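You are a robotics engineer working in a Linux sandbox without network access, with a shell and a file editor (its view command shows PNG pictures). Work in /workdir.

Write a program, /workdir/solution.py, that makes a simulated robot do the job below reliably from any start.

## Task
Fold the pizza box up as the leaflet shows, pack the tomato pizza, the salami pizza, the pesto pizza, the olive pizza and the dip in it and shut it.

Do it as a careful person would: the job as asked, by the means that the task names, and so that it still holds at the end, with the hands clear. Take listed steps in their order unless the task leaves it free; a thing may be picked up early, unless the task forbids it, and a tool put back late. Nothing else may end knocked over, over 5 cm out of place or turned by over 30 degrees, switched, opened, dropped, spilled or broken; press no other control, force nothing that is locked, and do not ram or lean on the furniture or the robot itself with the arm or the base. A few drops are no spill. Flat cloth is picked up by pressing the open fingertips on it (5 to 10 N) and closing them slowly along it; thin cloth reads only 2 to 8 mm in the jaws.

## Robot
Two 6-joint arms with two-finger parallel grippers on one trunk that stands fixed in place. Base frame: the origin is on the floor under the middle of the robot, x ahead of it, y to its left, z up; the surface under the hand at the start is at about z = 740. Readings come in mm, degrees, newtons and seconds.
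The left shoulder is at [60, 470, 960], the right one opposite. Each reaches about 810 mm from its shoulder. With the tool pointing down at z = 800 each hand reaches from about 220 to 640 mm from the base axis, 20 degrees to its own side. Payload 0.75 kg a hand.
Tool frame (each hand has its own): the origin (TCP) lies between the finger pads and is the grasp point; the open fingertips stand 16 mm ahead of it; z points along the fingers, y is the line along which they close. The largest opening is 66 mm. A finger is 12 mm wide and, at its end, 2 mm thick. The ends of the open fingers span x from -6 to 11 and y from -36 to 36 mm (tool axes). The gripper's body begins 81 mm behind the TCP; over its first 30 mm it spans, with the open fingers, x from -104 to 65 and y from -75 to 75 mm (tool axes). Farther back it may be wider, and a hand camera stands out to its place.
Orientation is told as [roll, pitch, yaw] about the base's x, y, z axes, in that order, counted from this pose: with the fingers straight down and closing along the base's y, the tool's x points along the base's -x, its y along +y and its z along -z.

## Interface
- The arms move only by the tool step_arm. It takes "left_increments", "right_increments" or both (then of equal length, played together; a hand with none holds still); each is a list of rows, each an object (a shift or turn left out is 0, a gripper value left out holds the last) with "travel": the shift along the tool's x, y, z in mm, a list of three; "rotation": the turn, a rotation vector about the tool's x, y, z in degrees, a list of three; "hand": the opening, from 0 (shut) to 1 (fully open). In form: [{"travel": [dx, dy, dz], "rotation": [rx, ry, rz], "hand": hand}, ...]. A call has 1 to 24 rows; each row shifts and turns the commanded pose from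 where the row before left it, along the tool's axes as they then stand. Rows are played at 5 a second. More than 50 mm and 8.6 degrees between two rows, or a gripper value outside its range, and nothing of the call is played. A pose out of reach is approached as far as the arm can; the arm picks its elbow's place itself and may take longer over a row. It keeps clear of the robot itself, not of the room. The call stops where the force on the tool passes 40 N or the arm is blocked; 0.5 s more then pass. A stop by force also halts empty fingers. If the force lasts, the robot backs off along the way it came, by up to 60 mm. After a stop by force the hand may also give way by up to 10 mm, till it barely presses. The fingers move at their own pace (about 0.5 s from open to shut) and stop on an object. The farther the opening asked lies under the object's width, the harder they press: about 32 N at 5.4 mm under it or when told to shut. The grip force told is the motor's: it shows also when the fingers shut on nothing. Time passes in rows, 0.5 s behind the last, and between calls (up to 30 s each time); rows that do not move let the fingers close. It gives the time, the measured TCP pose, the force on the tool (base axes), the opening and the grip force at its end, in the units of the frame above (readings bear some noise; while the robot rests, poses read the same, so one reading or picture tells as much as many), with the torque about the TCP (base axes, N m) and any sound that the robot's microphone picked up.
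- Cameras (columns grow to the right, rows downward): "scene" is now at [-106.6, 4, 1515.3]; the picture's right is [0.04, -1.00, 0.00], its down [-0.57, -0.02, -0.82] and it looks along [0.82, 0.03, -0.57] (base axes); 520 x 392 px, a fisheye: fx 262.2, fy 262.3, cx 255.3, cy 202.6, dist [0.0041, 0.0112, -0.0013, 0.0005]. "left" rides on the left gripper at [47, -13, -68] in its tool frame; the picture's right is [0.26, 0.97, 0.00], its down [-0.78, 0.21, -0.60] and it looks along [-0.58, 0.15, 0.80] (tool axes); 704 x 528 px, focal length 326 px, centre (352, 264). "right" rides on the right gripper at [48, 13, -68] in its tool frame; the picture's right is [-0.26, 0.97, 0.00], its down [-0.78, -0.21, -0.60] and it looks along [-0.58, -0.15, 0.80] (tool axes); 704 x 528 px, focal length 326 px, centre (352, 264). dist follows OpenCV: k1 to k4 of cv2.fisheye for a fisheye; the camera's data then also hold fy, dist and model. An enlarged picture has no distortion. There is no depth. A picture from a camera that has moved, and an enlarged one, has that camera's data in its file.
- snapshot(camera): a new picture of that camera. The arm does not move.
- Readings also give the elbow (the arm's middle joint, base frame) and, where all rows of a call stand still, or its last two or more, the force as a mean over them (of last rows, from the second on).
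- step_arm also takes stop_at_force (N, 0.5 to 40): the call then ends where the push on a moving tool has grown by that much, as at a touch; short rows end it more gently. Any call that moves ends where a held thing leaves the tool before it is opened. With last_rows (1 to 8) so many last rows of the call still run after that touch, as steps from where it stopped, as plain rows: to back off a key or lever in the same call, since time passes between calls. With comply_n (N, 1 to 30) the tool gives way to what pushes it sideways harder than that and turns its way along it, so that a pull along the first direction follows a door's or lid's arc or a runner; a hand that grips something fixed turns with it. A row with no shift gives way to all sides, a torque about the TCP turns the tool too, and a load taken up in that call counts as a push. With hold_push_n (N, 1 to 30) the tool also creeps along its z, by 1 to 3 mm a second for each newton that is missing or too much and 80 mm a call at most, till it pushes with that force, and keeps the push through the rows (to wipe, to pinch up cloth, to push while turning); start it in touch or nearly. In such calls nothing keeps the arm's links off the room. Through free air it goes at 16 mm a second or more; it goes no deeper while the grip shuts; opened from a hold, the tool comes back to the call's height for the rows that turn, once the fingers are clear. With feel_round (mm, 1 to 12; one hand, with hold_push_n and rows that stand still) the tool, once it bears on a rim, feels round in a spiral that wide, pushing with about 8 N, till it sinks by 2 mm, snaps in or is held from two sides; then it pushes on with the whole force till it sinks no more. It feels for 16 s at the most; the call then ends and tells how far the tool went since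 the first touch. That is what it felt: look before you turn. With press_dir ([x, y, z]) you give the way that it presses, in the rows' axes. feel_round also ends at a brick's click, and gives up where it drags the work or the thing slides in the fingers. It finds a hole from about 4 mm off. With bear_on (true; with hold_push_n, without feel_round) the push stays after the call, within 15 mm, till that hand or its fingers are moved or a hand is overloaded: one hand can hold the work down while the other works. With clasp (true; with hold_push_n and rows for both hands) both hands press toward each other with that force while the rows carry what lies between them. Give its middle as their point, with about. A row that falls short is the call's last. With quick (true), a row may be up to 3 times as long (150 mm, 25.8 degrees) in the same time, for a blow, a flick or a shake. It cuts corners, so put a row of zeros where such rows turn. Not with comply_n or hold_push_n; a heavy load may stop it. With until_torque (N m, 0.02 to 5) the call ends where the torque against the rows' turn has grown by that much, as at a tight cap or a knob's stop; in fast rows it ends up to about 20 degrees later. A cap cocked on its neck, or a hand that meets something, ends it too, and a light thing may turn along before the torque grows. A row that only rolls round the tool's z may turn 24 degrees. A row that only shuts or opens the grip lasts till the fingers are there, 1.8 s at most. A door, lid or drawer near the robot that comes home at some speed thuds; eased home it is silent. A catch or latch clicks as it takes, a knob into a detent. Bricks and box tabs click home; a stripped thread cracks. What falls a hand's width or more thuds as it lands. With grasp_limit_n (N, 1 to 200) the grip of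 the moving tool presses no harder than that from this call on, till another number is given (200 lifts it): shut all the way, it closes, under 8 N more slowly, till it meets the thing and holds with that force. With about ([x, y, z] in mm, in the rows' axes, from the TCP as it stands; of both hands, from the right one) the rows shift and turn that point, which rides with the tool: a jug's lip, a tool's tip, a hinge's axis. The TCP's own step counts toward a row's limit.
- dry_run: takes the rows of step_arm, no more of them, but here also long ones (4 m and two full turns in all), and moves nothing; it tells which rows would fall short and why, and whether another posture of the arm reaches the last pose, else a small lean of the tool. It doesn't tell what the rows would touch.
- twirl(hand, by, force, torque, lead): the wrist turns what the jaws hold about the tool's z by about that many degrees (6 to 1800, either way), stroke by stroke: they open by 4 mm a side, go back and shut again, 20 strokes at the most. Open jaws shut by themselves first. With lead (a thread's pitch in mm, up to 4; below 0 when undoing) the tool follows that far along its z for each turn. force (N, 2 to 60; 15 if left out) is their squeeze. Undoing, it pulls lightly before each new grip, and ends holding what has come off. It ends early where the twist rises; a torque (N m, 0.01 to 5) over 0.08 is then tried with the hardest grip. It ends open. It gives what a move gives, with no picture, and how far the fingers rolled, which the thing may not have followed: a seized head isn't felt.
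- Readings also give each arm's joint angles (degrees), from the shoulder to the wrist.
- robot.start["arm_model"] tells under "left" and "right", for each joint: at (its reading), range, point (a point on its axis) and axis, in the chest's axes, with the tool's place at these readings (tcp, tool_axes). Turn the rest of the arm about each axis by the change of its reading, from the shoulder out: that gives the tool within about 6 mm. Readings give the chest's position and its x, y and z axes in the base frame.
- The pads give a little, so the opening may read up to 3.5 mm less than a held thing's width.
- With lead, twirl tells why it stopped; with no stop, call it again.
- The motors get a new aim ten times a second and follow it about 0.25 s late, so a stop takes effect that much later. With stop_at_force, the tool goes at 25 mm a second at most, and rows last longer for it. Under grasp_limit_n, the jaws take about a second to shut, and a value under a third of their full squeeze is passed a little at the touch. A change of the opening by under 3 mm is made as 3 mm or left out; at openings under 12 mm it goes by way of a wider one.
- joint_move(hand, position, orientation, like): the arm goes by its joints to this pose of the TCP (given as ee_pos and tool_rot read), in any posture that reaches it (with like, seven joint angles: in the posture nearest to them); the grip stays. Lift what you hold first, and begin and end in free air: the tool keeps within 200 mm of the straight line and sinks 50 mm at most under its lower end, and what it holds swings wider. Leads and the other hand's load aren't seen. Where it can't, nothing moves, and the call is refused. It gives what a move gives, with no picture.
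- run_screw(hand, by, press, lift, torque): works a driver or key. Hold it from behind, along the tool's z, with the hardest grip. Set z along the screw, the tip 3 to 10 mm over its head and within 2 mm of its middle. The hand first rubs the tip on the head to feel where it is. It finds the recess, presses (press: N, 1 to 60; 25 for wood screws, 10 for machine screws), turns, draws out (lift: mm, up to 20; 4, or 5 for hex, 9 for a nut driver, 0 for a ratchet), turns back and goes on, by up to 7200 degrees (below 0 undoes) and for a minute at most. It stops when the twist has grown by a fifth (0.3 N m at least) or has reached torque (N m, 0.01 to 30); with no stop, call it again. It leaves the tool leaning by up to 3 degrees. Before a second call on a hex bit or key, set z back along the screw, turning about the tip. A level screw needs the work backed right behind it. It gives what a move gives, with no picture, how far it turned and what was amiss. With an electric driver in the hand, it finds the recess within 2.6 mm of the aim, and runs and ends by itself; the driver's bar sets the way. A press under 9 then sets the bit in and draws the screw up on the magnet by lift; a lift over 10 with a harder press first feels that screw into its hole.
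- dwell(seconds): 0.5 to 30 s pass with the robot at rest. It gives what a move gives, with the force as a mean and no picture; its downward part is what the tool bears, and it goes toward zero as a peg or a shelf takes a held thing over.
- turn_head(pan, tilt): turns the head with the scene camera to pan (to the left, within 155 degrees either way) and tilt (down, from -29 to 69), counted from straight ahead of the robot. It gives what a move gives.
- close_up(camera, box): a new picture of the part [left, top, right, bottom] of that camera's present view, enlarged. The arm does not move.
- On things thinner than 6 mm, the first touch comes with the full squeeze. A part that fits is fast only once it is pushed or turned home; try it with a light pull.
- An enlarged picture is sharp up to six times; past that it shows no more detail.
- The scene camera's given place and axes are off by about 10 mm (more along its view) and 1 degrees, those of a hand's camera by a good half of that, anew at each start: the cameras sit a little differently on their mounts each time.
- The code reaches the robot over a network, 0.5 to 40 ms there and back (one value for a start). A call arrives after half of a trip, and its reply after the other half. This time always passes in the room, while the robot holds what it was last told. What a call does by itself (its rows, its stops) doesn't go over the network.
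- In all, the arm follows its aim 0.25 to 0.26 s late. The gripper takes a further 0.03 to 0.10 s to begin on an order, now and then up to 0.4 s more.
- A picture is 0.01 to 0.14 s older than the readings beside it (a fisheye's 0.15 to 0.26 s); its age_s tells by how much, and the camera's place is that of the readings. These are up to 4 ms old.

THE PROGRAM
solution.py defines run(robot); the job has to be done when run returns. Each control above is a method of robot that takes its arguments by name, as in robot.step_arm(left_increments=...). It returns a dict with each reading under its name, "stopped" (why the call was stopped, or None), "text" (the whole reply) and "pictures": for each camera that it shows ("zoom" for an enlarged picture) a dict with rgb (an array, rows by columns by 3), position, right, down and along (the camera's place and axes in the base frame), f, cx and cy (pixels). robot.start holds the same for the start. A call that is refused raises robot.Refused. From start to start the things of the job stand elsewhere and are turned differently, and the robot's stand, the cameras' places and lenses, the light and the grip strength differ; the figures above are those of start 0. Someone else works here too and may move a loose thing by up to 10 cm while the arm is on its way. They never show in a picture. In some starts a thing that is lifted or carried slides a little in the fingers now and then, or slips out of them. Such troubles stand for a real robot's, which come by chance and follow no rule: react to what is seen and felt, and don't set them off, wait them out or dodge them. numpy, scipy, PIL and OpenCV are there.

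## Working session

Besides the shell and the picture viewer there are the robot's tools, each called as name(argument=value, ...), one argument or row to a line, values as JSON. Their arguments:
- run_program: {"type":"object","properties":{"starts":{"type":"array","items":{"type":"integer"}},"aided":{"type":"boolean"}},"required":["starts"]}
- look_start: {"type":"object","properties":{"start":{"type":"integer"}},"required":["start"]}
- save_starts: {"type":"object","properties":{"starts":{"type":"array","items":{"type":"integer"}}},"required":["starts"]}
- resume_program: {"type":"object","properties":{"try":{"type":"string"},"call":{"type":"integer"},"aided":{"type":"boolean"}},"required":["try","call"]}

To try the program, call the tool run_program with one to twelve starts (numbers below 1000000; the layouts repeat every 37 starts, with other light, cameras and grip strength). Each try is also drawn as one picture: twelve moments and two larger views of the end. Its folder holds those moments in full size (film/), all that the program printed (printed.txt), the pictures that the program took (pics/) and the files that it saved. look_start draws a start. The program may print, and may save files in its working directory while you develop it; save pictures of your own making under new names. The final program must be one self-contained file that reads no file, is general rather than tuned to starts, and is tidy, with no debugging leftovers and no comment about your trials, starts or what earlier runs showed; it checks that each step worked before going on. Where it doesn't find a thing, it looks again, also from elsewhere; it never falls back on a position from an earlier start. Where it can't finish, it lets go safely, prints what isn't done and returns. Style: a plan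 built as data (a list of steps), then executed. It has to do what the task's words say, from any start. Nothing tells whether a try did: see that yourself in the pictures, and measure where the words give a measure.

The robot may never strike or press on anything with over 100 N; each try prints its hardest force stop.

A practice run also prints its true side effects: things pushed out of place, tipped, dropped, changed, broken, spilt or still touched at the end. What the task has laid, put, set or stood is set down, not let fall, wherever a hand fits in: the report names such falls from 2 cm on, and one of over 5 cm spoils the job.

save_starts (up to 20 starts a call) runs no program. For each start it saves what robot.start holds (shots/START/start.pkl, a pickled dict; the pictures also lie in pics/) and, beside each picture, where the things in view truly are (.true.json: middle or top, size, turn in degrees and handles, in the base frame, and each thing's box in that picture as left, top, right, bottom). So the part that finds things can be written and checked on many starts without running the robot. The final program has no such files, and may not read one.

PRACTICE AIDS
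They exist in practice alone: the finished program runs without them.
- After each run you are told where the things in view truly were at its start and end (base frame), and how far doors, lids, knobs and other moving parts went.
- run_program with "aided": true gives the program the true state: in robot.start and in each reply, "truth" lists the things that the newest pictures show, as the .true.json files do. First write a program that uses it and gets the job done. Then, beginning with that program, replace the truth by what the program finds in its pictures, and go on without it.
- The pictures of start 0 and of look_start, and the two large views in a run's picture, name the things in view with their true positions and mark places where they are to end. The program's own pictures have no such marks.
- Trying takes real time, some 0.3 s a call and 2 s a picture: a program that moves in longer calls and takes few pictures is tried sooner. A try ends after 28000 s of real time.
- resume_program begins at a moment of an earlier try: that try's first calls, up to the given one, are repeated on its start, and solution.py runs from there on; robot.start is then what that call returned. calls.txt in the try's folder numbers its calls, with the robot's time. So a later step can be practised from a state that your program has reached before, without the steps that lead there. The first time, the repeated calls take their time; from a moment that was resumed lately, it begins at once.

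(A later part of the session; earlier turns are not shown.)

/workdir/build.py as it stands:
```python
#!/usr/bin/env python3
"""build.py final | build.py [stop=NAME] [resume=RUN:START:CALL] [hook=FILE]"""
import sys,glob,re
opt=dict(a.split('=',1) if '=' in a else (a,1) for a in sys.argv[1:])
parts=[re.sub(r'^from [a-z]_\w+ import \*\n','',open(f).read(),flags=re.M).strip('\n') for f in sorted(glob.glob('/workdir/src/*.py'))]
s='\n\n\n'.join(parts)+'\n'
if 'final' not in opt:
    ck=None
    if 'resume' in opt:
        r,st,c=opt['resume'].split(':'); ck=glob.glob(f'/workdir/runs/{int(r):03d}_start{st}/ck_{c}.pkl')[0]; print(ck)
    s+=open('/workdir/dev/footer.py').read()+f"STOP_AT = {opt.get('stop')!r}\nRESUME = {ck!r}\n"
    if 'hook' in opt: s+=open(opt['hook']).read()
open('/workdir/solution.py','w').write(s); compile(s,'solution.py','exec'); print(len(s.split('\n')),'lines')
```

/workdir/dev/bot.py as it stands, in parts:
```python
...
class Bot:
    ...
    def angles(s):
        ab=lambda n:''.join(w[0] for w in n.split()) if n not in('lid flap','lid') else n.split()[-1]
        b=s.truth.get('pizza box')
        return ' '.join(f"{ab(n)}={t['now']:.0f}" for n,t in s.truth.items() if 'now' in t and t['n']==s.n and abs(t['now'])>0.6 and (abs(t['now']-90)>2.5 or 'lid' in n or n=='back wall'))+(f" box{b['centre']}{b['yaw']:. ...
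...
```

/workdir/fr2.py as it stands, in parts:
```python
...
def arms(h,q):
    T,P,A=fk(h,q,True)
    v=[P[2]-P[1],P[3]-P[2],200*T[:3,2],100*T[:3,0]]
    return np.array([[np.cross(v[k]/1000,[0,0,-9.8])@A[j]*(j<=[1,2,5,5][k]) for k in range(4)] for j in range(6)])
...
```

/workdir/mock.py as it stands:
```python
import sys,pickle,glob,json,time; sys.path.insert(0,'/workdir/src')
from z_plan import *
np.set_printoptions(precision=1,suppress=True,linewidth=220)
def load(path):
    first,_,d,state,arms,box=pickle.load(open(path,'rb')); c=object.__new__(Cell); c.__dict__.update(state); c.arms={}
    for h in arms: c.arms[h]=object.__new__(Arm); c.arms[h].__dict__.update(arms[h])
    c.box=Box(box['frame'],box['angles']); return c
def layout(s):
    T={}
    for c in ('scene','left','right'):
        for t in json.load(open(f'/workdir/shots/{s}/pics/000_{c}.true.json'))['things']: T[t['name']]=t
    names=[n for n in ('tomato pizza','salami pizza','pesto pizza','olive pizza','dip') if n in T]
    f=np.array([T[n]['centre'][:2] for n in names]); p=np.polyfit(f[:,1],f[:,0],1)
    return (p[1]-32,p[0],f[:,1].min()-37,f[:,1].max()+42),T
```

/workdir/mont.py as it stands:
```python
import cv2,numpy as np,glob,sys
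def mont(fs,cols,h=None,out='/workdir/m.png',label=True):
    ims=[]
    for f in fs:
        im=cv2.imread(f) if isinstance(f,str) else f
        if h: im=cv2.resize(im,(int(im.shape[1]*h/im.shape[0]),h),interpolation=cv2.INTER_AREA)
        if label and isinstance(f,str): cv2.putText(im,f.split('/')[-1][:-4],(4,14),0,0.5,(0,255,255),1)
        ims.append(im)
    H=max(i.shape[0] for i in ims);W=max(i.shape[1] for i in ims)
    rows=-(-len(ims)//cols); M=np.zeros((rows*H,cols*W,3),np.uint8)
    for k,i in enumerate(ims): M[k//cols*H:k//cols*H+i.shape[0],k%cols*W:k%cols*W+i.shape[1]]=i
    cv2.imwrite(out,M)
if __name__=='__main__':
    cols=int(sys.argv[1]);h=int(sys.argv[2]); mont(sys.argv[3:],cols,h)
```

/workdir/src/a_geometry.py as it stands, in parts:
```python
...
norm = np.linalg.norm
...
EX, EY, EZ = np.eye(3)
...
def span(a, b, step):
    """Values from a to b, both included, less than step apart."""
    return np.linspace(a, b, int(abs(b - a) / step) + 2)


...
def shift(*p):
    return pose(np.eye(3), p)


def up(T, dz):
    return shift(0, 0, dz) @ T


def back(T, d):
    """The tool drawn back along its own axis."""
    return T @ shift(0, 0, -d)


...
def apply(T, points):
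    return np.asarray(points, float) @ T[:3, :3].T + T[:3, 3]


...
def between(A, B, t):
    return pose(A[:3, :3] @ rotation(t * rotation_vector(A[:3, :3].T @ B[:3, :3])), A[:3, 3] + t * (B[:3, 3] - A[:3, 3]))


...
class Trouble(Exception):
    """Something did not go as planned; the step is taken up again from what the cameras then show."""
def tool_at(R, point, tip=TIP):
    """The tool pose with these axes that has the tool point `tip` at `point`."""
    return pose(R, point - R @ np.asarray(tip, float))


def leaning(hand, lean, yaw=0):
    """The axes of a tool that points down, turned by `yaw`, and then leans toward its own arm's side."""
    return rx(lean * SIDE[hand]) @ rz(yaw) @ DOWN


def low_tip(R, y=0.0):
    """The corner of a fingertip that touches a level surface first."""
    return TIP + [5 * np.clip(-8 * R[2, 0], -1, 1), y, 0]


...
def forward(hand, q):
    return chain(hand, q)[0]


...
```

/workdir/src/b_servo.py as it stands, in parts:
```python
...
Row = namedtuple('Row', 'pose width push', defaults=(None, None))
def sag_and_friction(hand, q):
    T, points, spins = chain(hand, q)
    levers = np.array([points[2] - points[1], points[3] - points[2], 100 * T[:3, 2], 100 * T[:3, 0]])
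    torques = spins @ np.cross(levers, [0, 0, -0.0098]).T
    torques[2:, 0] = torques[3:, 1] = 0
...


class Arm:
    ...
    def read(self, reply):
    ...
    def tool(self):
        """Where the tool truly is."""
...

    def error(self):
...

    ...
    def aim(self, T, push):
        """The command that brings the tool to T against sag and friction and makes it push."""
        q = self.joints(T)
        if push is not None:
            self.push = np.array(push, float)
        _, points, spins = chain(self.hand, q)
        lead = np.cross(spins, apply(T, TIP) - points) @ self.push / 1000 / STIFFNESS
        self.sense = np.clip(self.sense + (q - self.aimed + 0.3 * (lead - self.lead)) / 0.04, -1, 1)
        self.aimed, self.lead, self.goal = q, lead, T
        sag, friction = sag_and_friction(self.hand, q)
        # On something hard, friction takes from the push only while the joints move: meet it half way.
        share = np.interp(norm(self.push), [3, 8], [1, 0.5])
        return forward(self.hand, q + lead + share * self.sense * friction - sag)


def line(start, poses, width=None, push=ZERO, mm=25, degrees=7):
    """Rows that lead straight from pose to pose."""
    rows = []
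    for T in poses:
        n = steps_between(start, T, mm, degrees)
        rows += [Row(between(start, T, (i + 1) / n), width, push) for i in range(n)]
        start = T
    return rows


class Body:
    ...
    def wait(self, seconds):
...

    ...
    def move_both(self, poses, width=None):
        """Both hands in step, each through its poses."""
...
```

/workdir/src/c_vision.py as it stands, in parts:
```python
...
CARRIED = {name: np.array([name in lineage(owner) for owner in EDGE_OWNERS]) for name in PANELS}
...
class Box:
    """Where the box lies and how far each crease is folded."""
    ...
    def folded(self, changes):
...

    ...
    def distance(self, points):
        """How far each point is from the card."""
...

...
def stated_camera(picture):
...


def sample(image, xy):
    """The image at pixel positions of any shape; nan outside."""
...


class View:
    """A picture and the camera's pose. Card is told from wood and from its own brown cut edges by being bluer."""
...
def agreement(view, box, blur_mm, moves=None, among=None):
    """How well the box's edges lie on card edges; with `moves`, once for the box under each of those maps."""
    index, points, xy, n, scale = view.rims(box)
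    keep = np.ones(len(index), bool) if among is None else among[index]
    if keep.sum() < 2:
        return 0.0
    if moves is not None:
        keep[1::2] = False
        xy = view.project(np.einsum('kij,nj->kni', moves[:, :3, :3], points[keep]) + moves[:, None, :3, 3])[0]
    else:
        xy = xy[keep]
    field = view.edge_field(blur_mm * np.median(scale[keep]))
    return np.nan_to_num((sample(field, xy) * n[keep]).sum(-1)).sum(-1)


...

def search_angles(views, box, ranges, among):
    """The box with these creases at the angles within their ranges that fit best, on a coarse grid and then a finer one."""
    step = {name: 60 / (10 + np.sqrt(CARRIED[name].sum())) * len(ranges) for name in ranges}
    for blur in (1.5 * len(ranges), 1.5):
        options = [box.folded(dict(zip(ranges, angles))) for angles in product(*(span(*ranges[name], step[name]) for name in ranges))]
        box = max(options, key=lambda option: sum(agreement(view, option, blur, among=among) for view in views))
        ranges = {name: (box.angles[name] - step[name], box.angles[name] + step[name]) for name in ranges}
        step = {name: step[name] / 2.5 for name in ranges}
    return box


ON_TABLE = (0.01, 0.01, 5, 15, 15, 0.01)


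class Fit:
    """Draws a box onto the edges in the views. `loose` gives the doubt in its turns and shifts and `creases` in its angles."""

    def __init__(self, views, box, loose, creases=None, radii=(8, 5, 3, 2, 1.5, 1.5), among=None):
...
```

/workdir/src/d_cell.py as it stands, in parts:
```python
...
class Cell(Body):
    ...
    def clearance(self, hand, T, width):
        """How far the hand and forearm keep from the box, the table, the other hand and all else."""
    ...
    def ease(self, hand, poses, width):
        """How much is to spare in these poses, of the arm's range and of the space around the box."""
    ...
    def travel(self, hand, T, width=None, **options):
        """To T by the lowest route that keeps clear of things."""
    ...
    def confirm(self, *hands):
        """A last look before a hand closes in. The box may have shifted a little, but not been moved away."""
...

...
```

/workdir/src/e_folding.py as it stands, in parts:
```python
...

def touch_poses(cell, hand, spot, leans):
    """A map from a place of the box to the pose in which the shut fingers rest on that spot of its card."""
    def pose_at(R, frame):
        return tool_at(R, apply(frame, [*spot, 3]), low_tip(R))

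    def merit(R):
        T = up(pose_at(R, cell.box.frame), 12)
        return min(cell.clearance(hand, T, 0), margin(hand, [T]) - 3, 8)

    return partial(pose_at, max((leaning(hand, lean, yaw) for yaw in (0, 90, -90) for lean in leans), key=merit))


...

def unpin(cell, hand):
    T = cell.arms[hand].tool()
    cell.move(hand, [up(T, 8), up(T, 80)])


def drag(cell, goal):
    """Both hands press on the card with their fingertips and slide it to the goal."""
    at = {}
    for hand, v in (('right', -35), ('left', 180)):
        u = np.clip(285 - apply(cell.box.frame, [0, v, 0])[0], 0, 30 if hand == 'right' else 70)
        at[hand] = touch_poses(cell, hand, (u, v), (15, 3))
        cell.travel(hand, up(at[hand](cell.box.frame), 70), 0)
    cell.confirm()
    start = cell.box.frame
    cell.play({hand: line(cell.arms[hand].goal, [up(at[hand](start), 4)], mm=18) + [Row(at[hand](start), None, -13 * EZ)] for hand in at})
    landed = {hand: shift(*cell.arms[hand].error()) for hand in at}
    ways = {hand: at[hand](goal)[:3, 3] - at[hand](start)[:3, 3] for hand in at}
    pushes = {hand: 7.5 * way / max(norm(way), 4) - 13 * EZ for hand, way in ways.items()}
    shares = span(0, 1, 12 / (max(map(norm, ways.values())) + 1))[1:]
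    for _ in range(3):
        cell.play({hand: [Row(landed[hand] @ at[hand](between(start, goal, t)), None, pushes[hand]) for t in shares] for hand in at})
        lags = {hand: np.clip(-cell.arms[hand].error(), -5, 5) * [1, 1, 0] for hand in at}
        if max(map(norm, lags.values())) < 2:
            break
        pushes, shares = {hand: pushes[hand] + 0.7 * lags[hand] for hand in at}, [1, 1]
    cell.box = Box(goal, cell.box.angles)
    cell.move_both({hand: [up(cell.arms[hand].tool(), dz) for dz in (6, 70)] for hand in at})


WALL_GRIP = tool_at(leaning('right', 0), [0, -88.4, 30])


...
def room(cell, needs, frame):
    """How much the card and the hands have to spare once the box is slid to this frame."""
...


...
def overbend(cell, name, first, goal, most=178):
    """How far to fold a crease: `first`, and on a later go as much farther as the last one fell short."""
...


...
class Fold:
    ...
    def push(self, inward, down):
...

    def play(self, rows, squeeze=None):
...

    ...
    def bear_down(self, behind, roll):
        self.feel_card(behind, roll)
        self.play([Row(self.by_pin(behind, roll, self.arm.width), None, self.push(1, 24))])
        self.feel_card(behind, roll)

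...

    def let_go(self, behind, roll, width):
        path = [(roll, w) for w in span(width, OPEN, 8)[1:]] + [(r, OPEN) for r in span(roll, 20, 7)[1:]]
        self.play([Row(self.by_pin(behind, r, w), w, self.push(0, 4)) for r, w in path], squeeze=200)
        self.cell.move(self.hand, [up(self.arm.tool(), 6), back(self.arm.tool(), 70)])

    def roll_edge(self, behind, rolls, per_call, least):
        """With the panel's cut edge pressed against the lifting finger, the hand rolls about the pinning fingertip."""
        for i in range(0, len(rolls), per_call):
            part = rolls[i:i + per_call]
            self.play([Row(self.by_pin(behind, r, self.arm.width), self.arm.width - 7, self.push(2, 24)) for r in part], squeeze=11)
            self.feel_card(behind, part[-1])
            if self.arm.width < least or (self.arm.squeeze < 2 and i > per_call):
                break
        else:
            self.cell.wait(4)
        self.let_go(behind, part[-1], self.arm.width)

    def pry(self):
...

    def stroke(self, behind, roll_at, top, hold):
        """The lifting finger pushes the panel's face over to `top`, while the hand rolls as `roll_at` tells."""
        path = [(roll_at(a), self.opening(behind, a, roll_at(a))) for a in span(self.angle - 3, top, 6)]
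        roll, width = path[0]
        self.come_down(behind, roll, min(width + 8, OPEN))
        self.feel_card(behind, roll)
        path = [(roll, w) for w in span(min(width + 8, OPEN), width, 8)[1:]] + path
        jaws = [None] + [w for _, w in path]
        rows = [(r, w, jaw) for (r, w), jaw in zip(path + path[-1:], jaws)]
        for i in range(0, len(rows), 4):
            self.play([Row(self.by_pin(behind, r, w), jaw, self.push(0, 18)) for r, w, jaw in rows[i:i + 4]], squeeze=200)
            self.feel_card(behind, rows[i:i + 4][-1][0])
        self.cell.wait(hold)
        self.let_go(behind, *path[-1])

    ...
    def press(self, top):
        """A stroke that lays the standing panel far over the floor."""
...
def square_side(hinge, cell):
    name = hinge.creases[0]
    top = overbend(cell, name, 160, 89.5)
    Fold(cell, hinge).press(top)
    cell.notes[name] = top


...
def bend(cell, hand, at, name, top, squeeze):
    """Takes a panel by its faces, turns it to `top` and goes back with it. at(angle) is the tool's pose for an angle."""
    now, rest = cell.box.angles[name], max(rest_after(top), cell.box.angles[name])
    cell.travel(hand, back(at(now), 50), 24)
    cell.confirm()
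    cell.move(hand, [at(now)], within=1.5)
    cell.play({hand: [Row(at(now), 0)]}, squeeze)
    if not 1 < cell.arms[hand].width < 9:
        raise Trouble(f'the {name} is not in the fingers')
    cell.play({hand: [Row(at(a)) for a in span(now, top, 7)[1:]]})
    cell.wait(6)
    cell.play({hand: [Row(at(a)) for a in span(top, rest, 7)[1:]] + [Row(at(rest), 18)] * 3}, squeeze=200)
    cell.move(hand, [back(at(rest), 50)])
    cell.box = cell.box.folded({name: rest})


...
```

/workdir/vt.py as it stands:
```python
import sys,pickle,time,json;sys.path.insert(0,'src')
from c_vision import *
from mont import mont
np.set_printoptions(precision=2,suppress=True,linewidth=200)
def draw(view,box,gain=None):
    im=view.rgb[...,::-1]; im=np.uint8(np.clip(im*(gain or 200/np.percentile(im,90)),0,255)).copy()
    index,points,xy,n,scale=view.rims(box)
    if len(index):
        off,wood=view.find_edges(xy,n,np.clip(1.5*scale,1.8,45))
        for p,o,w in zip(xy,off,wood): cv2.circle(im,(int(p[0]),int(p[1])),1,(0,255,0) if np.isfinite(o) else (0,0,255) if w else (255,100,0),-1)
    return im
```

```bash
cd /workdir; cat >> mock.py <<'E'
from PIL import Image
from vt import draw
from mont import mont
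def picture(path):
    j=json.load(open(path[:-4]+'.json')); j['rgb']=np.array(Image.open(path).convert('RGB')); return j
def view_of(c,path):
    p=picture(path); kind=path[:-4].split('_')[-1]
    return View(p,stated_camera(p)@c.head_mount) if kind=='zoom' else View(p,c.arms[kind].tool()@c.arms[kind].mount)
E
cat runs/081_start5/pics/469_zoom.json | head -c 600; echo; cat > t18.py <<'E'
from mock import *
c=load('runs/081_start5/ck_422.pkl'); d='runs/081_start5/pics/'
V=[view_of(c,d+n+'.png') for n in ('469_zoom','470_left','471_right')]
box=c.box.folded({'near front ear':89})
for i,v in enumerate(V): cv2.imwrite(f'/tmp/v{i}.png',draw(v,box))
for a in range(-40,120,8): print(a,[round(float(agreement(v,box.folded({'near front ear':a}),1.5,among=CARRIED['near front ear'])),2) for v in V])
E
python3 t18.py; python3 mont.py 3 520 /tmp/v0.png /tmp/v1.png /tmp/v2.png
```

```text
{"position": [-120.4, 0.0, 1490.5], "right": [0.0005, -1.0, 0.0], "down": [-0.7665, -0.0004, -0.6422], "along": [0.6422, 0.0003, -0.7665], "f": 698.7, "cx": 290.3, "cy": 158.3, "age_s": 0.218}
-40 [-0.04, -0.0, -0.1]
-32 [0.03, 0.0, -0.02]
-24 [0.08, 0.0, -0.06]
-16 [0.14, 0.0, -0.11]
-8 [0.65, 0.0, 0.0]
0 [1.06, 0.1, 0.0]
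8 [0.2, -0.08, -0.0]
16 [0.1, 0.02, 0.11]
24 [0.07, 0.01, 0.09]
32 [0.05, -0.01, 0.08]
40 [0.04, 0.16, 0.07]
48 [0.0, 0.53, 0.08]
56 [0.0, 0.63, 0.08]
64 [0.0, 0.25, 0.11]
72 [0.0, -0.22, 0.19]
80 [-0.35, -0.71, 0.4]
88 [-0.33, -1.17, 1.29]
96 [-0.39, -0.35, 0.67]
104 [-0.06, -0.09, 0.16]
112 [-0.11, -0.03, 0.15]
```

View /workdir/m.png

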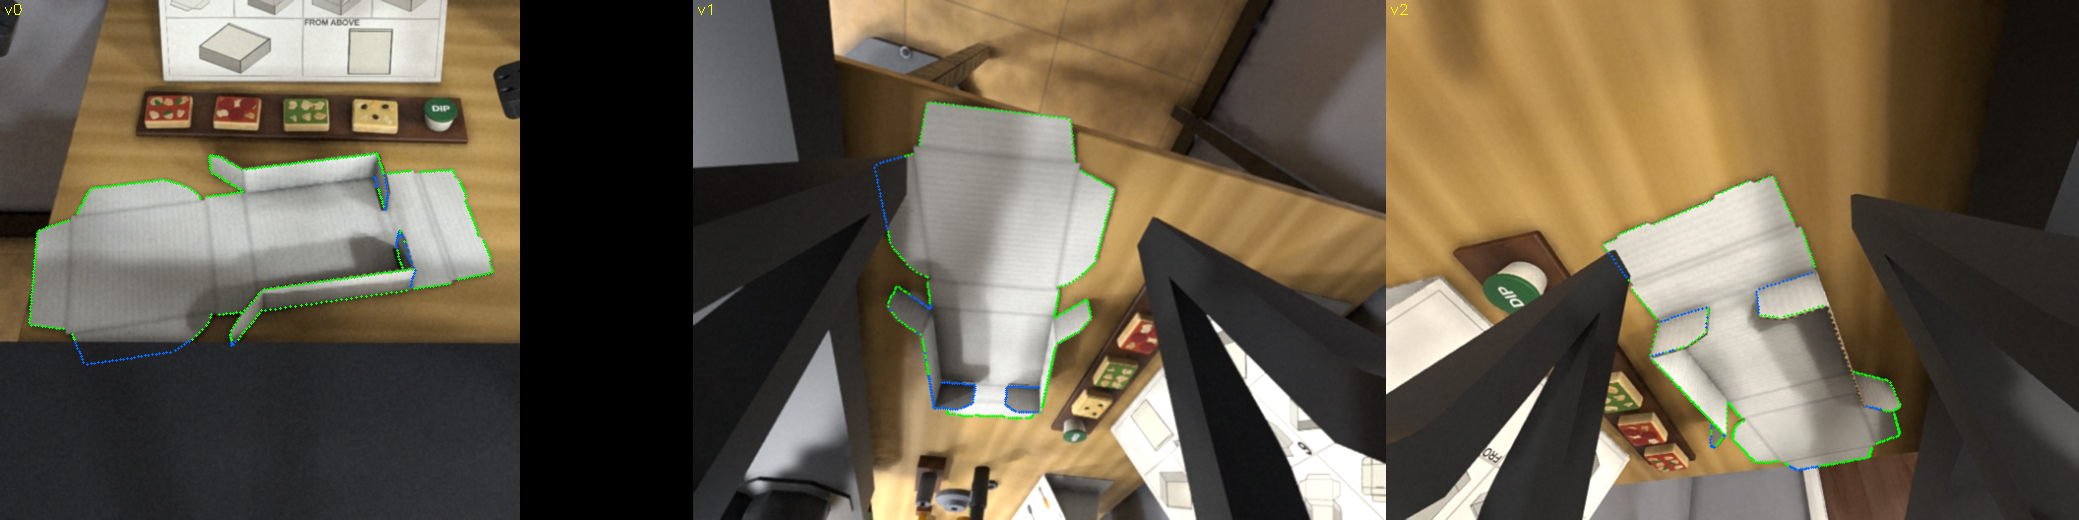

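```bash
cd /workdir; python3 - <<'E'
s=open('src/b_servo.py').read()
a=s.index("        self.sense = np.clip(self.sense + (q - self.aimed"); b=s.index("def line(")
s=s[:a]+'''        # Friction keeps its last sense in free air. Under a firm push it fades as soon as a joint stands.
        if norm(self.push) > 9:
            self.sense = 0.85 * np.clip((q - self.aimed) / 0.1, -1, 1)
        else:
            self.sense = np.clip(self.sense + (q - self.aimed + 0.3 * (lead - self.lead)) / 0.04, -1, 1)
        self.aimed, self.lead, self.goal = q, lead, T
        sag, friction = sag_and_friction(self.hand, q)
        return forward(self.hand, q + lead + self.sense * friction - sag)


'''+s[b:]
open('src/b_servo.py','w').write(s)

s=open('src/e_folding.py').read()
a=s.index("def touch_poses"); b=s.index("def unpin")
s=s[:a]+'''def touch_poses(cell, hand, spots, leans, frames):
    """A map from a place of the box to a pose in which the shut fingers rest on flat card, at the first spot that has room."""
    def pose_at(spot, R, frame):
        return tool_at(R, apply(frame, [*spot, 3]), low_tip(R))

    def merit(at):
        return min(cell.clearance(hand, up(at(cell.box.frame), 12), 0), cell.ease(hand, list(map(at, frames)), 0), 7)

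    flat = [spot for spot in spots if cell.box.distance(apply(cell.box.frame, [[*spot, 1.5]]))[0] < 0]
    return max((partial(pose_at, spot, leaning(hand, lean, yaw)) for spot in flat for yaw in (0, 90, -90) for lean in leans), key=merit)


def landing(cell, hand, T, push):
    """Rows that bring the fingertips down on T and press."""
    return line(cell.arms[hand].goal, [up(T, 14)]) + [Row(up(T, 7)), Row(up(T, 2))] + [Row(T, None, -push * EZ)] * 2


def pin(cell, hand, spot, lean):
    """The shut fingers hold the box down."""
    at = touch_poses(cell, hand, [spot], (lean, lean - 12, lean + 10), [cell.box.frame])
    cell.travel(hand, up(at(cell.box.frame), 90), 0)
    cell.confirm()
    cell.play({hand: landing(cell, hand, at(cell.box.frame), 18)})


'''+s[b:]
a=s.index("def drag"); b=s.index("WALL_GRIP =")
s=s[:a]+'''def drag(cell, goal):
    """Both hands press on the card with their fingertips, far apart, and slide it. The one that goes farther presses harder."""
    at = {}
    for hand, along in (('right', (-172, -118, -60, -20)), ('left', (210, 170))):
        at[hand] = touch_poses(cell, hand, [(u, v) for v in along for u in (0, 35, 65)], (15, 3), [cell.box.frame, goal])
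        cell.travel(hand, up(at[hand](cell.box.frame), 70), 0)
    cell.confirm()
    start = cell.box.frame
    ways = {hand: at[hand](goal)[:3, 3] - at[hand](start)[:3, 3] for hand in at}
    longest = max(map(norm, ways.values())) + 1
    loads = {hand: 10 + 6 * norm(way) / longest for hand, way in ways.items()}
    cell.play({hand: landing(cell, hand, at[hand](start), loads[hand]) for hand in at})
    landed = {hand: shift(*cell.arms[hand].error()) for hand in at}
    pushes = {hand: loads[hand] * (0.45 * way / max(norm(way), 6) - EZ) for hand, way in ways.items()}
    shares = span(0, 1, 12 / longest)[1:]
    for _ in range(2):
        cell.play({hand: [Row(landed[hand] @ at[hand](between(start, goal, t)), None, pushes[hand]) for t in shares] for hand in at})
        lags = {hand: np.clip(-cell.arms[hand].error(), -5, 5) * [1, 1, 0] for hand in at}
        if max(map(norm, lags.values())) < 2.5:
            break
        pushes, shares = {hand: pushes[hand] + lags[hand] for hand in at}, [1, 1]
    cell.box = Box(goal, cell.box.angles)
    cell.move_both({hand: [up(cell.arms[hand].tool(), dz) for dz in (6, 70)] for hand in at})


'''+s[b:]
s=s.replace("self.push(1, 24)","self.push(1, 23)").replace("self.push(2, 24)","self.push(2, 23)")
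s=s.replace("""    def let_go(self""","""    def hold(self, seconds):
        \"\"\"The longer a crease is held, the less it springs back.\"\"\"
        self.play([Row(self.arm.goal)])
        self.cell.wait(seconds)

    def let_go(self""")
s=s.replace("""        else:
            self.cell.wait(4)
""","""        else:
            self.hold(3)
""").replace("        self.cell.wait(hold)\n","        self.hold(seconds)\n").replace("roll_at, top, hold)","roll_at, top, seconds)")
s=s.replace("overbend(cell, name, 160, 89.5)","overbend(cell, name, 154, 90)")
s=s.replace("""    cell.play({hand: [Row(at(now), 0)]}, squeeze)
    if not 1 < cell.arms[hand].width < 9:
        raise Trouble(f'the {name} is not in the fingers')
    cell.play({hand: [Row(at(a)) for a in span(now, top, 7)[1:]]})
""","""    for rows in ([Row(at(now), 0)], [Row(at(a)) for a in span(now, top, 7)[1:]]):
        cell.play({hand: rows}, squeeze)
        if not 1 < cell.arms[hand].width < 9:
            raise Trouble(f'the {name} is not in the fingers')
""")
open('src/e_folding.py','w').write(s)

s=open('src/c_vision.py').read()
s=s.replace("""    return np.nan_to_num((sample(field, xy) * n[keep]).sum(-1)).sum(-1)""","""    outward = np.nan_to_num((sample(field, xy) * n[keep]).sum(-1))
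    return (outward if moves is not None else np.maximum(outward, -0.4 * outward)).sum(-1)""")
a=s.index("def search_angles"); b=s.index("ON_TABLE =")
s=s[:a]+'''def search_angles(views, box, ranges, among):
    """The box with these creases at the angles within their ranges that fit best; in doubt, the expected ones win."""
    step = {name: 60 / (10 + np.sqrt(CARRIED[name].sum())) * len(ranges) for name in ranges}
    expected = box.angles

    def merit(option):
        surprise = norm([option.angles[name] - expected[name] for name in ranges])
        return sum(agreement(view, option, blur, among=among) for view in views) - 0.6 * min(surprise / 30, 1)

    for blur in (1.5 * len(ranges), 1.5):
        box = max((box.folded(dict(zip(ranges, angles))) for angles in product(*(span(*ranges[name], step[name]) for name in ranges))), key=merit)
        ranges = {name: (box.angles[name] - step[name], box.angles[name] + step[name]) for name in ranges}
        step = {name: step[name] / 2.5 for name in ranges}
    return box


'''+s[b:]
open('src/c_vision.py','w').write(s)
E
python3 t18.py | tr '\n' ' '; ./build.py stop="lift the flap"
```

```text
-40 [0.12, 0.0, 0.25] -32 [0.12, 0.0, 0.27] -24 [0.2, 0.0, 0.4] -16 [0.35, 0.0, 0.61] -8 [0.65, 0.0, 0.0] 0 [1.06, 0.12, 0.0] 8 [0.2, 0.11, 0.0] 16 [0.1, 0.04, 0.21] 24 [0.07, 0.04, 0.12] 32 [0.05, 0.05, 0.08] 40 [0.04, 0.25, 0.08] 48 [0.0, 0.63, 0.08] 56 [0.0, 0.76, 0.08] 64 [0.0, 0.54, 0.11] 72 [0.0, 0.25, 0.19] 80 [0.37, 0.29, 0.4] 88 [0.57, 0.47, 1.29] 96 [0.25, 0.38, 0.79] 104 [0.05, 0.22, 0.34] 112 [0.05, 0.06, 0.22] 1774 lines
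```

run_program(
  starts=[2,10],
  aided=true,
)

```text
start 2: the program ran to its end; ended at 667 s after 424 calls; force stops 0; side effects: none; picture: runs/082_start2/film.png
truly, at the start (base frame, mm): pizza box middle [271.0, 4.0, 741.0], turned 1.0 degrees; tomato pizza middle [528.0, 186.0, 759.0], turned -87.0 degrees; pizza box inside top [271.0, 5.0, 743.0], turned 1.0 degrees; salami pizza middle [528.0, 88.0, 759.0], turned -92.0 degrees; pesto pizza middle [527.0, -10.0, 759.0], turned -88.0 degrees; olive pizza middle [527.0, -108.0, 759.0], turned -93.0 degrees; dip middle [527.0, -199.0, 763.0], turned -90.0 degrees; pizza box wall top middle [273.0, -141.0, 741.0], turned to -0.0 degrees (shut 90.0, open 0.0); pizza box front wall middle [273.0, -113.0, 741.0], turned to -0.0 degrees (shut 90.0, open 0.0); pizza box right front ear middle [384.0, -112.0, 741.0], turned to -0.0 degrees (shut 90.0, open 0.0); pizza box inner wall middle [274.0, -169.0, 741.0], turned to 0.0 degrees (shut 90.0, open 0.0); pizza box right side middle [382.0, 6.0, 741.0], turned to 0.0 degrees (shut 90.0, open 0.0); pizza box back wall middle [268.0, 120.0, 741.0], turned to -0.0 degrees (shut 90.0, open 0.0); pizza box right back ear middle [380.0, 122.0, 741.0], turned to 0.0 degrees (shut 90.0, open 0.0); pizza box right lid wing middle [368.0, 237.0, 741.0], turned to 0.0 degrees (shut 90.0, open 0.0); pizza box lid middle [266.0, 232.0, 741.0], turned to 0.0 degrees (shut 90.0, open 0.0)
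truly, at the end (base frame, mm): pizza box middle [355.0, -44.0, 742.0], turned 2.0 degrees; tomato pizza middle [529.0, 186.0, 759.0], turned -87.0 degrees; pizza box inside top [355.0, -42.0, 743.0], turned 2.0 degrees; salami pizza middle [528.0, 88.0, 759.0], turned -92.0 degrees; pesto pizza middle [528.0, -10.0, 759.0], turned -88.0 degrees; olive pizza middle [527.0, -108.0, 759.0], turned -93.0 degrees; dip middle [527.0, -199.0, 763.0], turned -90.0 degrees; battery barrel middle [298.0, -397.0, 783.0], turned -90.0 degrees; microphone handle middle [418.0, -407.0, 792.0], turned -90.0 degrees; pizza box inner wall middle [361.0, -217.0, 742.0], turned to 0.1 degrees (shut 90.0, open 0.0); cell holder middle [298.0, -437.0, 753.0], turned -90.0 degrees; pizza box wall top middle [360.0, -189.0, 742.0], turned to -0.1 degrees (shut 90.0, open 0.0); pizza box left front ear middle [299.0, -134.0, 768.0], turned to 89.7 degrees (shut 90.0, open 0.0); pizza box front wall middle [359.0, -161.0, 742.0], turned to 0.3 degrees (shut 90.0, open 0.0); pizza box right front ear middle [416.0, -130.0, 767.0], turned to 89.3 degrees (shut 90.0, open 0.0); pizza box lid flap middle [342.0, 291.0, 742.0], turned to 0.1 degrees (shut 90.0, open 0.0)
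truly, parts that move: pizza box wall top turns from 90 (shut) to 0 (open) degrees: -0 at the start, -0.1 to -0 on the way, -0.1 at the end; pizza box front wall turns from 90 (shut) to 0 (open) degrees: -0 at the start, -0 to 0.6 on the way, 0.3 at the end; pizza box right front ear turns from 90 (shut) to 0 (open) degrees: -0 at the start, -42.7 to 152.4 on the way, 89.3 at the end; pizza box inner wall turns from 90 (shut) to 0 (open) degrees: 0 at the start, 0 to 0.1 on the way, 0.1 at the end; pizza box right side turns from 90 (shut) to 0 (open) degrees: 0 at the start, 0 to 150.2 on the way, 88.4 at the end; pizza box back wall turns from 90 (shut) to 0 (open) degrees: -0 at the start, -0.1 to 0.1 on the way, -0 at the end; pizza box right back ear turns from 90 (shut) to 0 (open) degrees: 0 at the start, -42.7 to 151.2 on the way, 88.5 at the end; pizza box right lid wing turns from 90 (shut) to 0 (open) degrees: 0 at the start, 0 to 0.6 on the way, 0.3 at the end
fold in the far back ear: the far back ear is not in the fingers
fold in the far back ear: the far back ear is not in the fingers
fold in the far back ear: the far back ear is not in the fingers
calls 424 first not done: fold in the far back ear

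start 10: the program ran to its end; ended at 739 s after 470 calls; force stops 0; side effects: none; picture: runs/082_start10/film.png
truly, at the start (base frame, mm): pizza box middle [301.0, -15.0, 741.0], turned 29.0 degrees; tomato pizza middle [522.0, 266.0, 759.0], turned -82.0 degrees; pizza box inside top [301.0, -13.0, 743.0], turned 29.0 degrees; salami pizza middle [531.0, 169.0, 759.0], turned -87.0 degrees; pesto pizza middle [539.0, 71.0, 759.0], turned -83.0 degrees; olive pizza middle [547.0, -27.0, 759.0], turned -88.0 degrees; dip middle [555.0, -117.0, 763.0], turned -85.0 degrees; microphone capsule middle [298.0, -722.0, 763.0], turned 180.0 degrees; capsule holder middle [298.0, -722.0, 748.0], turned -90.0 degrees; microphone dock middle [378.0, -607.0, 755.0], turned -90.0 degrees; channel ring middle [448.0, -722.0, 744.0], turned 180.0 degrees; pizza box right back ear middle [343.0, 141.0, 741.0], turned to 0.0 degrees (shut 90.0, open 0.0); pizza box right lid wing middle [278.0, 237.0, 741.0], turned to 0.0 degrees (shut 90.0, open 0.0); pizza box back wall middle [245.0, 87.0, 741.0], turned to -0.0 degrees (shut 90.0, open 0.0); pizza box right side middle [399.0, 39.0, 741.0], turned to 0.0 degrees (shut 90.0, open 0.0); pizza box lid middle [191.0, 185.0, 741.0], turned to -0.0 degrees (shut 90.0, open 0.0)
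truly, at the end (base frame, mm): pizza box middle [359.0, -67.0, 742.0], turned 9.0 degrees; tomato pizza middle [522.0, 266.0, 759.0], turned -82.0 degrees; pizza box inside top [359.0, -65.0, 743.0], turned 9.0 degrees; salami pizza middle [531.0, 169.0, 759.0], turned -87.0 degrees; pesto pizza middle [539.0, 71.0, 759.0], turned -83.0 degrees; olive pizza middle [547.0, -27.0, 759.0], turned -88.0 degrees; dip middle [555.0, -117.0, 763.0], turned -85.0 degrees; battery barrel middle [298.0, -397.0, 783.0], turned -90.0 degrees; microphone handle middle [418.0, -407.0, 792.0], turned -90.0 degrees; pizza box inner wall middle [385.0, -238.0, 742.0], turned to 0.0 degrees (shut 90.0, open 0.0); cell holder middle [298.0, -437.0, 753.0], turned -90.0 degrees; pizza box wall top middle [381.0, -210.0, 742.0], turned to -0.1 degrees (shut 90.0, open 0.0); pizza box left front ear middle [316.0, -163.0, 767.0], turned to 89.5 degrees (shut 90.0, open 0.0); pizza box front wall middle [377.0, -182.0, 742.0], turned to 0.1 degrees (shut 90.0, open 0.0); pizza box right front ear middle [431.0, -146.0, 768.0], turned to 89.1 degrees (shut 90.0, open 0.0); pizza box lid flap middle [309.0, 265.0, 742.0], turned to 0.1 degrees (shut 90.0, open 0.0)
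truly, parts that move: pizza box right back ear turns from 90 (shut) to 0 (open) degrees: 0 at the start, -36 to 153 on the way, 89.7 at the end; pizza box right lid wing turns from 90 (shut) to 0 (open) degrees: 0 at the start, 0 to 0.1 on the way, 0.1 at the end; pizza box back wall turns from 90 (shut) to 0 (open) degrees: -0 at the start, -0.2 to 0.2 on the way, -0 at the end; pizza box right side turns from 90 (shut) to 0 (open) degrees: 0 at the start, 0 to 148.6 on the way, 87.2 at the end; pizza box lid turns from 90 (shut) to 0 (open) degrees: -0 at the start, -0 to 0.2 on the way, -0 at the end; pizza box left front ear turns from 90 (shut) to 0 (open) degrees: -0 at the start, -69.1 to 152.5 on the way, 89.5 at the end; pizza box inner wall turns from 90 (shut) to 0 (open) degrees: -0 at the start, -0 to 0.1 on the way, 0 at the end; pizza box lid flap turns from 90 (shut) to 0 (open) degrees: 0 at the start, 0 to 0.1 on the way, 0.1 at the end
fold in the far back ear: the far back ear is not in the fingers
fold in the far back ear: the far back ear is not in the fingers
fold in the far back ear: the far back ear is not in the fingers
calls 470 first not done: fold in the far back ear
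```

```bash
cd /workdir; ls -d runs/* | tail -2; for d in $(ls -d runs/* | tail -2); do grep RESULT $d/log.txt | cut -c1-120; done
```

```text
runs/082_start10
runs/082_start2
68 ==== RESULT 0 find the blank and learn ok t109
106 ==== RESULT 68 raise the far side fs=15(14)  t177
130 ==== RESULT 106 raise the far side fs=32(34)  t216
152 ==== RESULT 130 raise the far side fs=46(48)  t243
172 ==== RESULT 152 raise the far side fs=71(71) ok t271
209 ==== RESULT 172 raise the near side ns=22(22)  t330
232 ==== RESULT 209 raise the near side ns=37(41)  t363
255 ==== RESULT 232 raise the near side ns=58(62) ok t399
290 ==== RESULT 255 square the far side fs=88(88) ffe=-16(-16) fbe=-16(-16) ok t460
311 ==== RESULT 290 square the near side ns=84(88) nfe=-16(-16) nbe=-15(-16)  t497
330 ==== RESULT 311 square the near side ns=95(94) nfe=-39(-38) nbe=-38(-38) ok t534
352 ==== RESULT 330 fold in the far front ea fs=87(87) ffe=90(89) ok t590
390 ==== RESULT 352 fold in the near front e ns=89(89) nfe=90(90) ok t670
413 ==== RESULT 390 fold in the far back ear fs=87(87) fbe=7(90)  t721
432 ==== RESULT 413 fold in the far back ear fs=87(87) fbe=6(90)  t751
451 ==== RESULT 432 fold in the far back ear fs=87(87) fbe=5(90)  t782
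470 ==== RESULT 451 fold in the far back ear fs=87(87) fbe=5(90)  t814
68 ==== RESULT 0 find the blank and learn ok t109
104 ==== RESULT 68 raise the far side fs=14(14)  t167
128 ==== RESULT 104 raise the far side fs=33(34)  t206
147 ==== RESULT 128 raise the far side fs=49(50)  t237
166 ==== RESULT 147 raise the far side fs=72(73) ok t265
206 ==== RESULT 166 raise the near side ns=22(22)  t326
230 ==== RESULT 206 raise the near side ns=41(41)  t361
250 ==== RESULT 230 raise the near side ns=61(65) ok t395
282 ==== RESULT 250 square the far side fs=89(89) ffe=-20(-20) fbe=-20(-20) ok t460
304 ==== RESULT 282 square the near side ns=87(87) nfe=-12(-11) nbe=-11(-11) ok t499
327 ==== RESULT 304 fold in the far front ea fs=88(88) ffe=90(90) ok t554
347 ==== RESULT 327 fold in the near front e ns=87(87) nfe=91(90) ok t611
370 ==== RESULT 347 fold in the far back ear fs=88(88) fbe=-0(89)  t662
386 ==== RESULT 370 fold in the far back ear fs=88(88) fbe=-0(89)  t687
405 ==== RESULT 386 fold in the far back ear fs=88(88) fbe=-0(89)  t716
424 ==== RESULT 405 fold in the far back ear fs=88(88) fbe=-0(88)  t746
```

```bash
cd /workdir; cat >> mock.py <<'E'
def at_call(run,start,n):
    """the cell at checkpoint n and the three views of the look before it"""
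    d=glob.glob(f'/workdir/runs/{run:03d}_start{start}')[0]; c=load(f'{d}/ck_{n}.pkl')
    calls=[l.split() for l in open(d+'/calls.txt')]; k=-1; files=sorted(glob.glob(d+'/pics/*.png'),key=lambda f:int(f.split('/')[-1].split('_')[0]))
    shots=[int(x[0]) for x in calls if x[0].isdigit() and x[-1] in('snapshot','close_up')]
    own=[f for f in files if not f.split('/')[-1].startswith('000')]
    i=max(j for j,m in enumerate(shots) if m<=n)
    if len(own)!=len(shots): i+=len(own)-len(shots)
    return c,[view_of(c,f) for f in own[i-2:i+1]]
def show(V,box,h=520):
    for i,v in enumerate(V): cv2.imwrite(f'/tmp/v{i}.png',draw(v,box))
    import os; os.system(f'python3 /workdir/mont.py {len(V)} {h} '+' '.join(f'/tmp/v{i}.png' for i in range(len(V))))
E
head -3 runs/082_start2/calls.txt; cat > t18.py <<'E'
from mock import *
for st,n in((10,413),(2,370)):
  c,V=at_call(82,st,n); name='far back ear'
  box=c.box.folded({name:89})
  for a in range(-16,112,8): print(a,[round(float(agreement(v,box.folded({name:a}),1.5,among=CARRIED[name])),2) for v in V],end=' ')
  print()
show(V,box)
E
python3 t18.py
```

```text
1 0.8 s joint_move
2 0.8 s snapshot
3 1.6 s joint_move
-16 [0.1, 0.32, 0.13] -8 [0.17, 0.56, 0.07] 0 [0.45, 1.19, 0.33] 8 [0.19, 0.0, 0.54] 16 [0.2, 0.0, 0.34] 24 [0.15, 0.25, 0.21] 32 [0.14, 0.15, 0.16] 40 [0.16, 0.09, 0.13] 48 [0.16, 0.07, 0.13] 56 [0.2, 0.06, 0.14] 64 [0.28, 0.05, 0.15] 72 [0.47, 0.07, 0.17] 80 [0.0, 0.15, 0.22] 88 [0.0, 0.25, 0.26] 96 [0.6, 0.31, 0.34] 104 [0.27, 0.2, 0.21] 
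-16 [0.12, 0.23, 0.0] -8 [0.21, 0.45, 0.71] 0 [0.48, 0.94, 0.27] 8 [0.26, 0.91, 0.06] 16 [0.18, 0.0, 0.02] 24 [0.11, 0.0, 0.02] 32 [0.23, 0.2, 0.03] 40 [0.2, 0.09, 0.02] 48 [0.21, 0.05, 0.03] 56 [0.24, 0.05, 0.04] 64 [0.28, 0.05, 0.04] 72 [0.43, 0.06, 0.04] 80 [0.88, 0.08, 0.06] 88 [0.0, 0.25, 0.16] 96 [0.0, 0.29, 0.14] 104 [0.0, 0.17, 0.06] 
```

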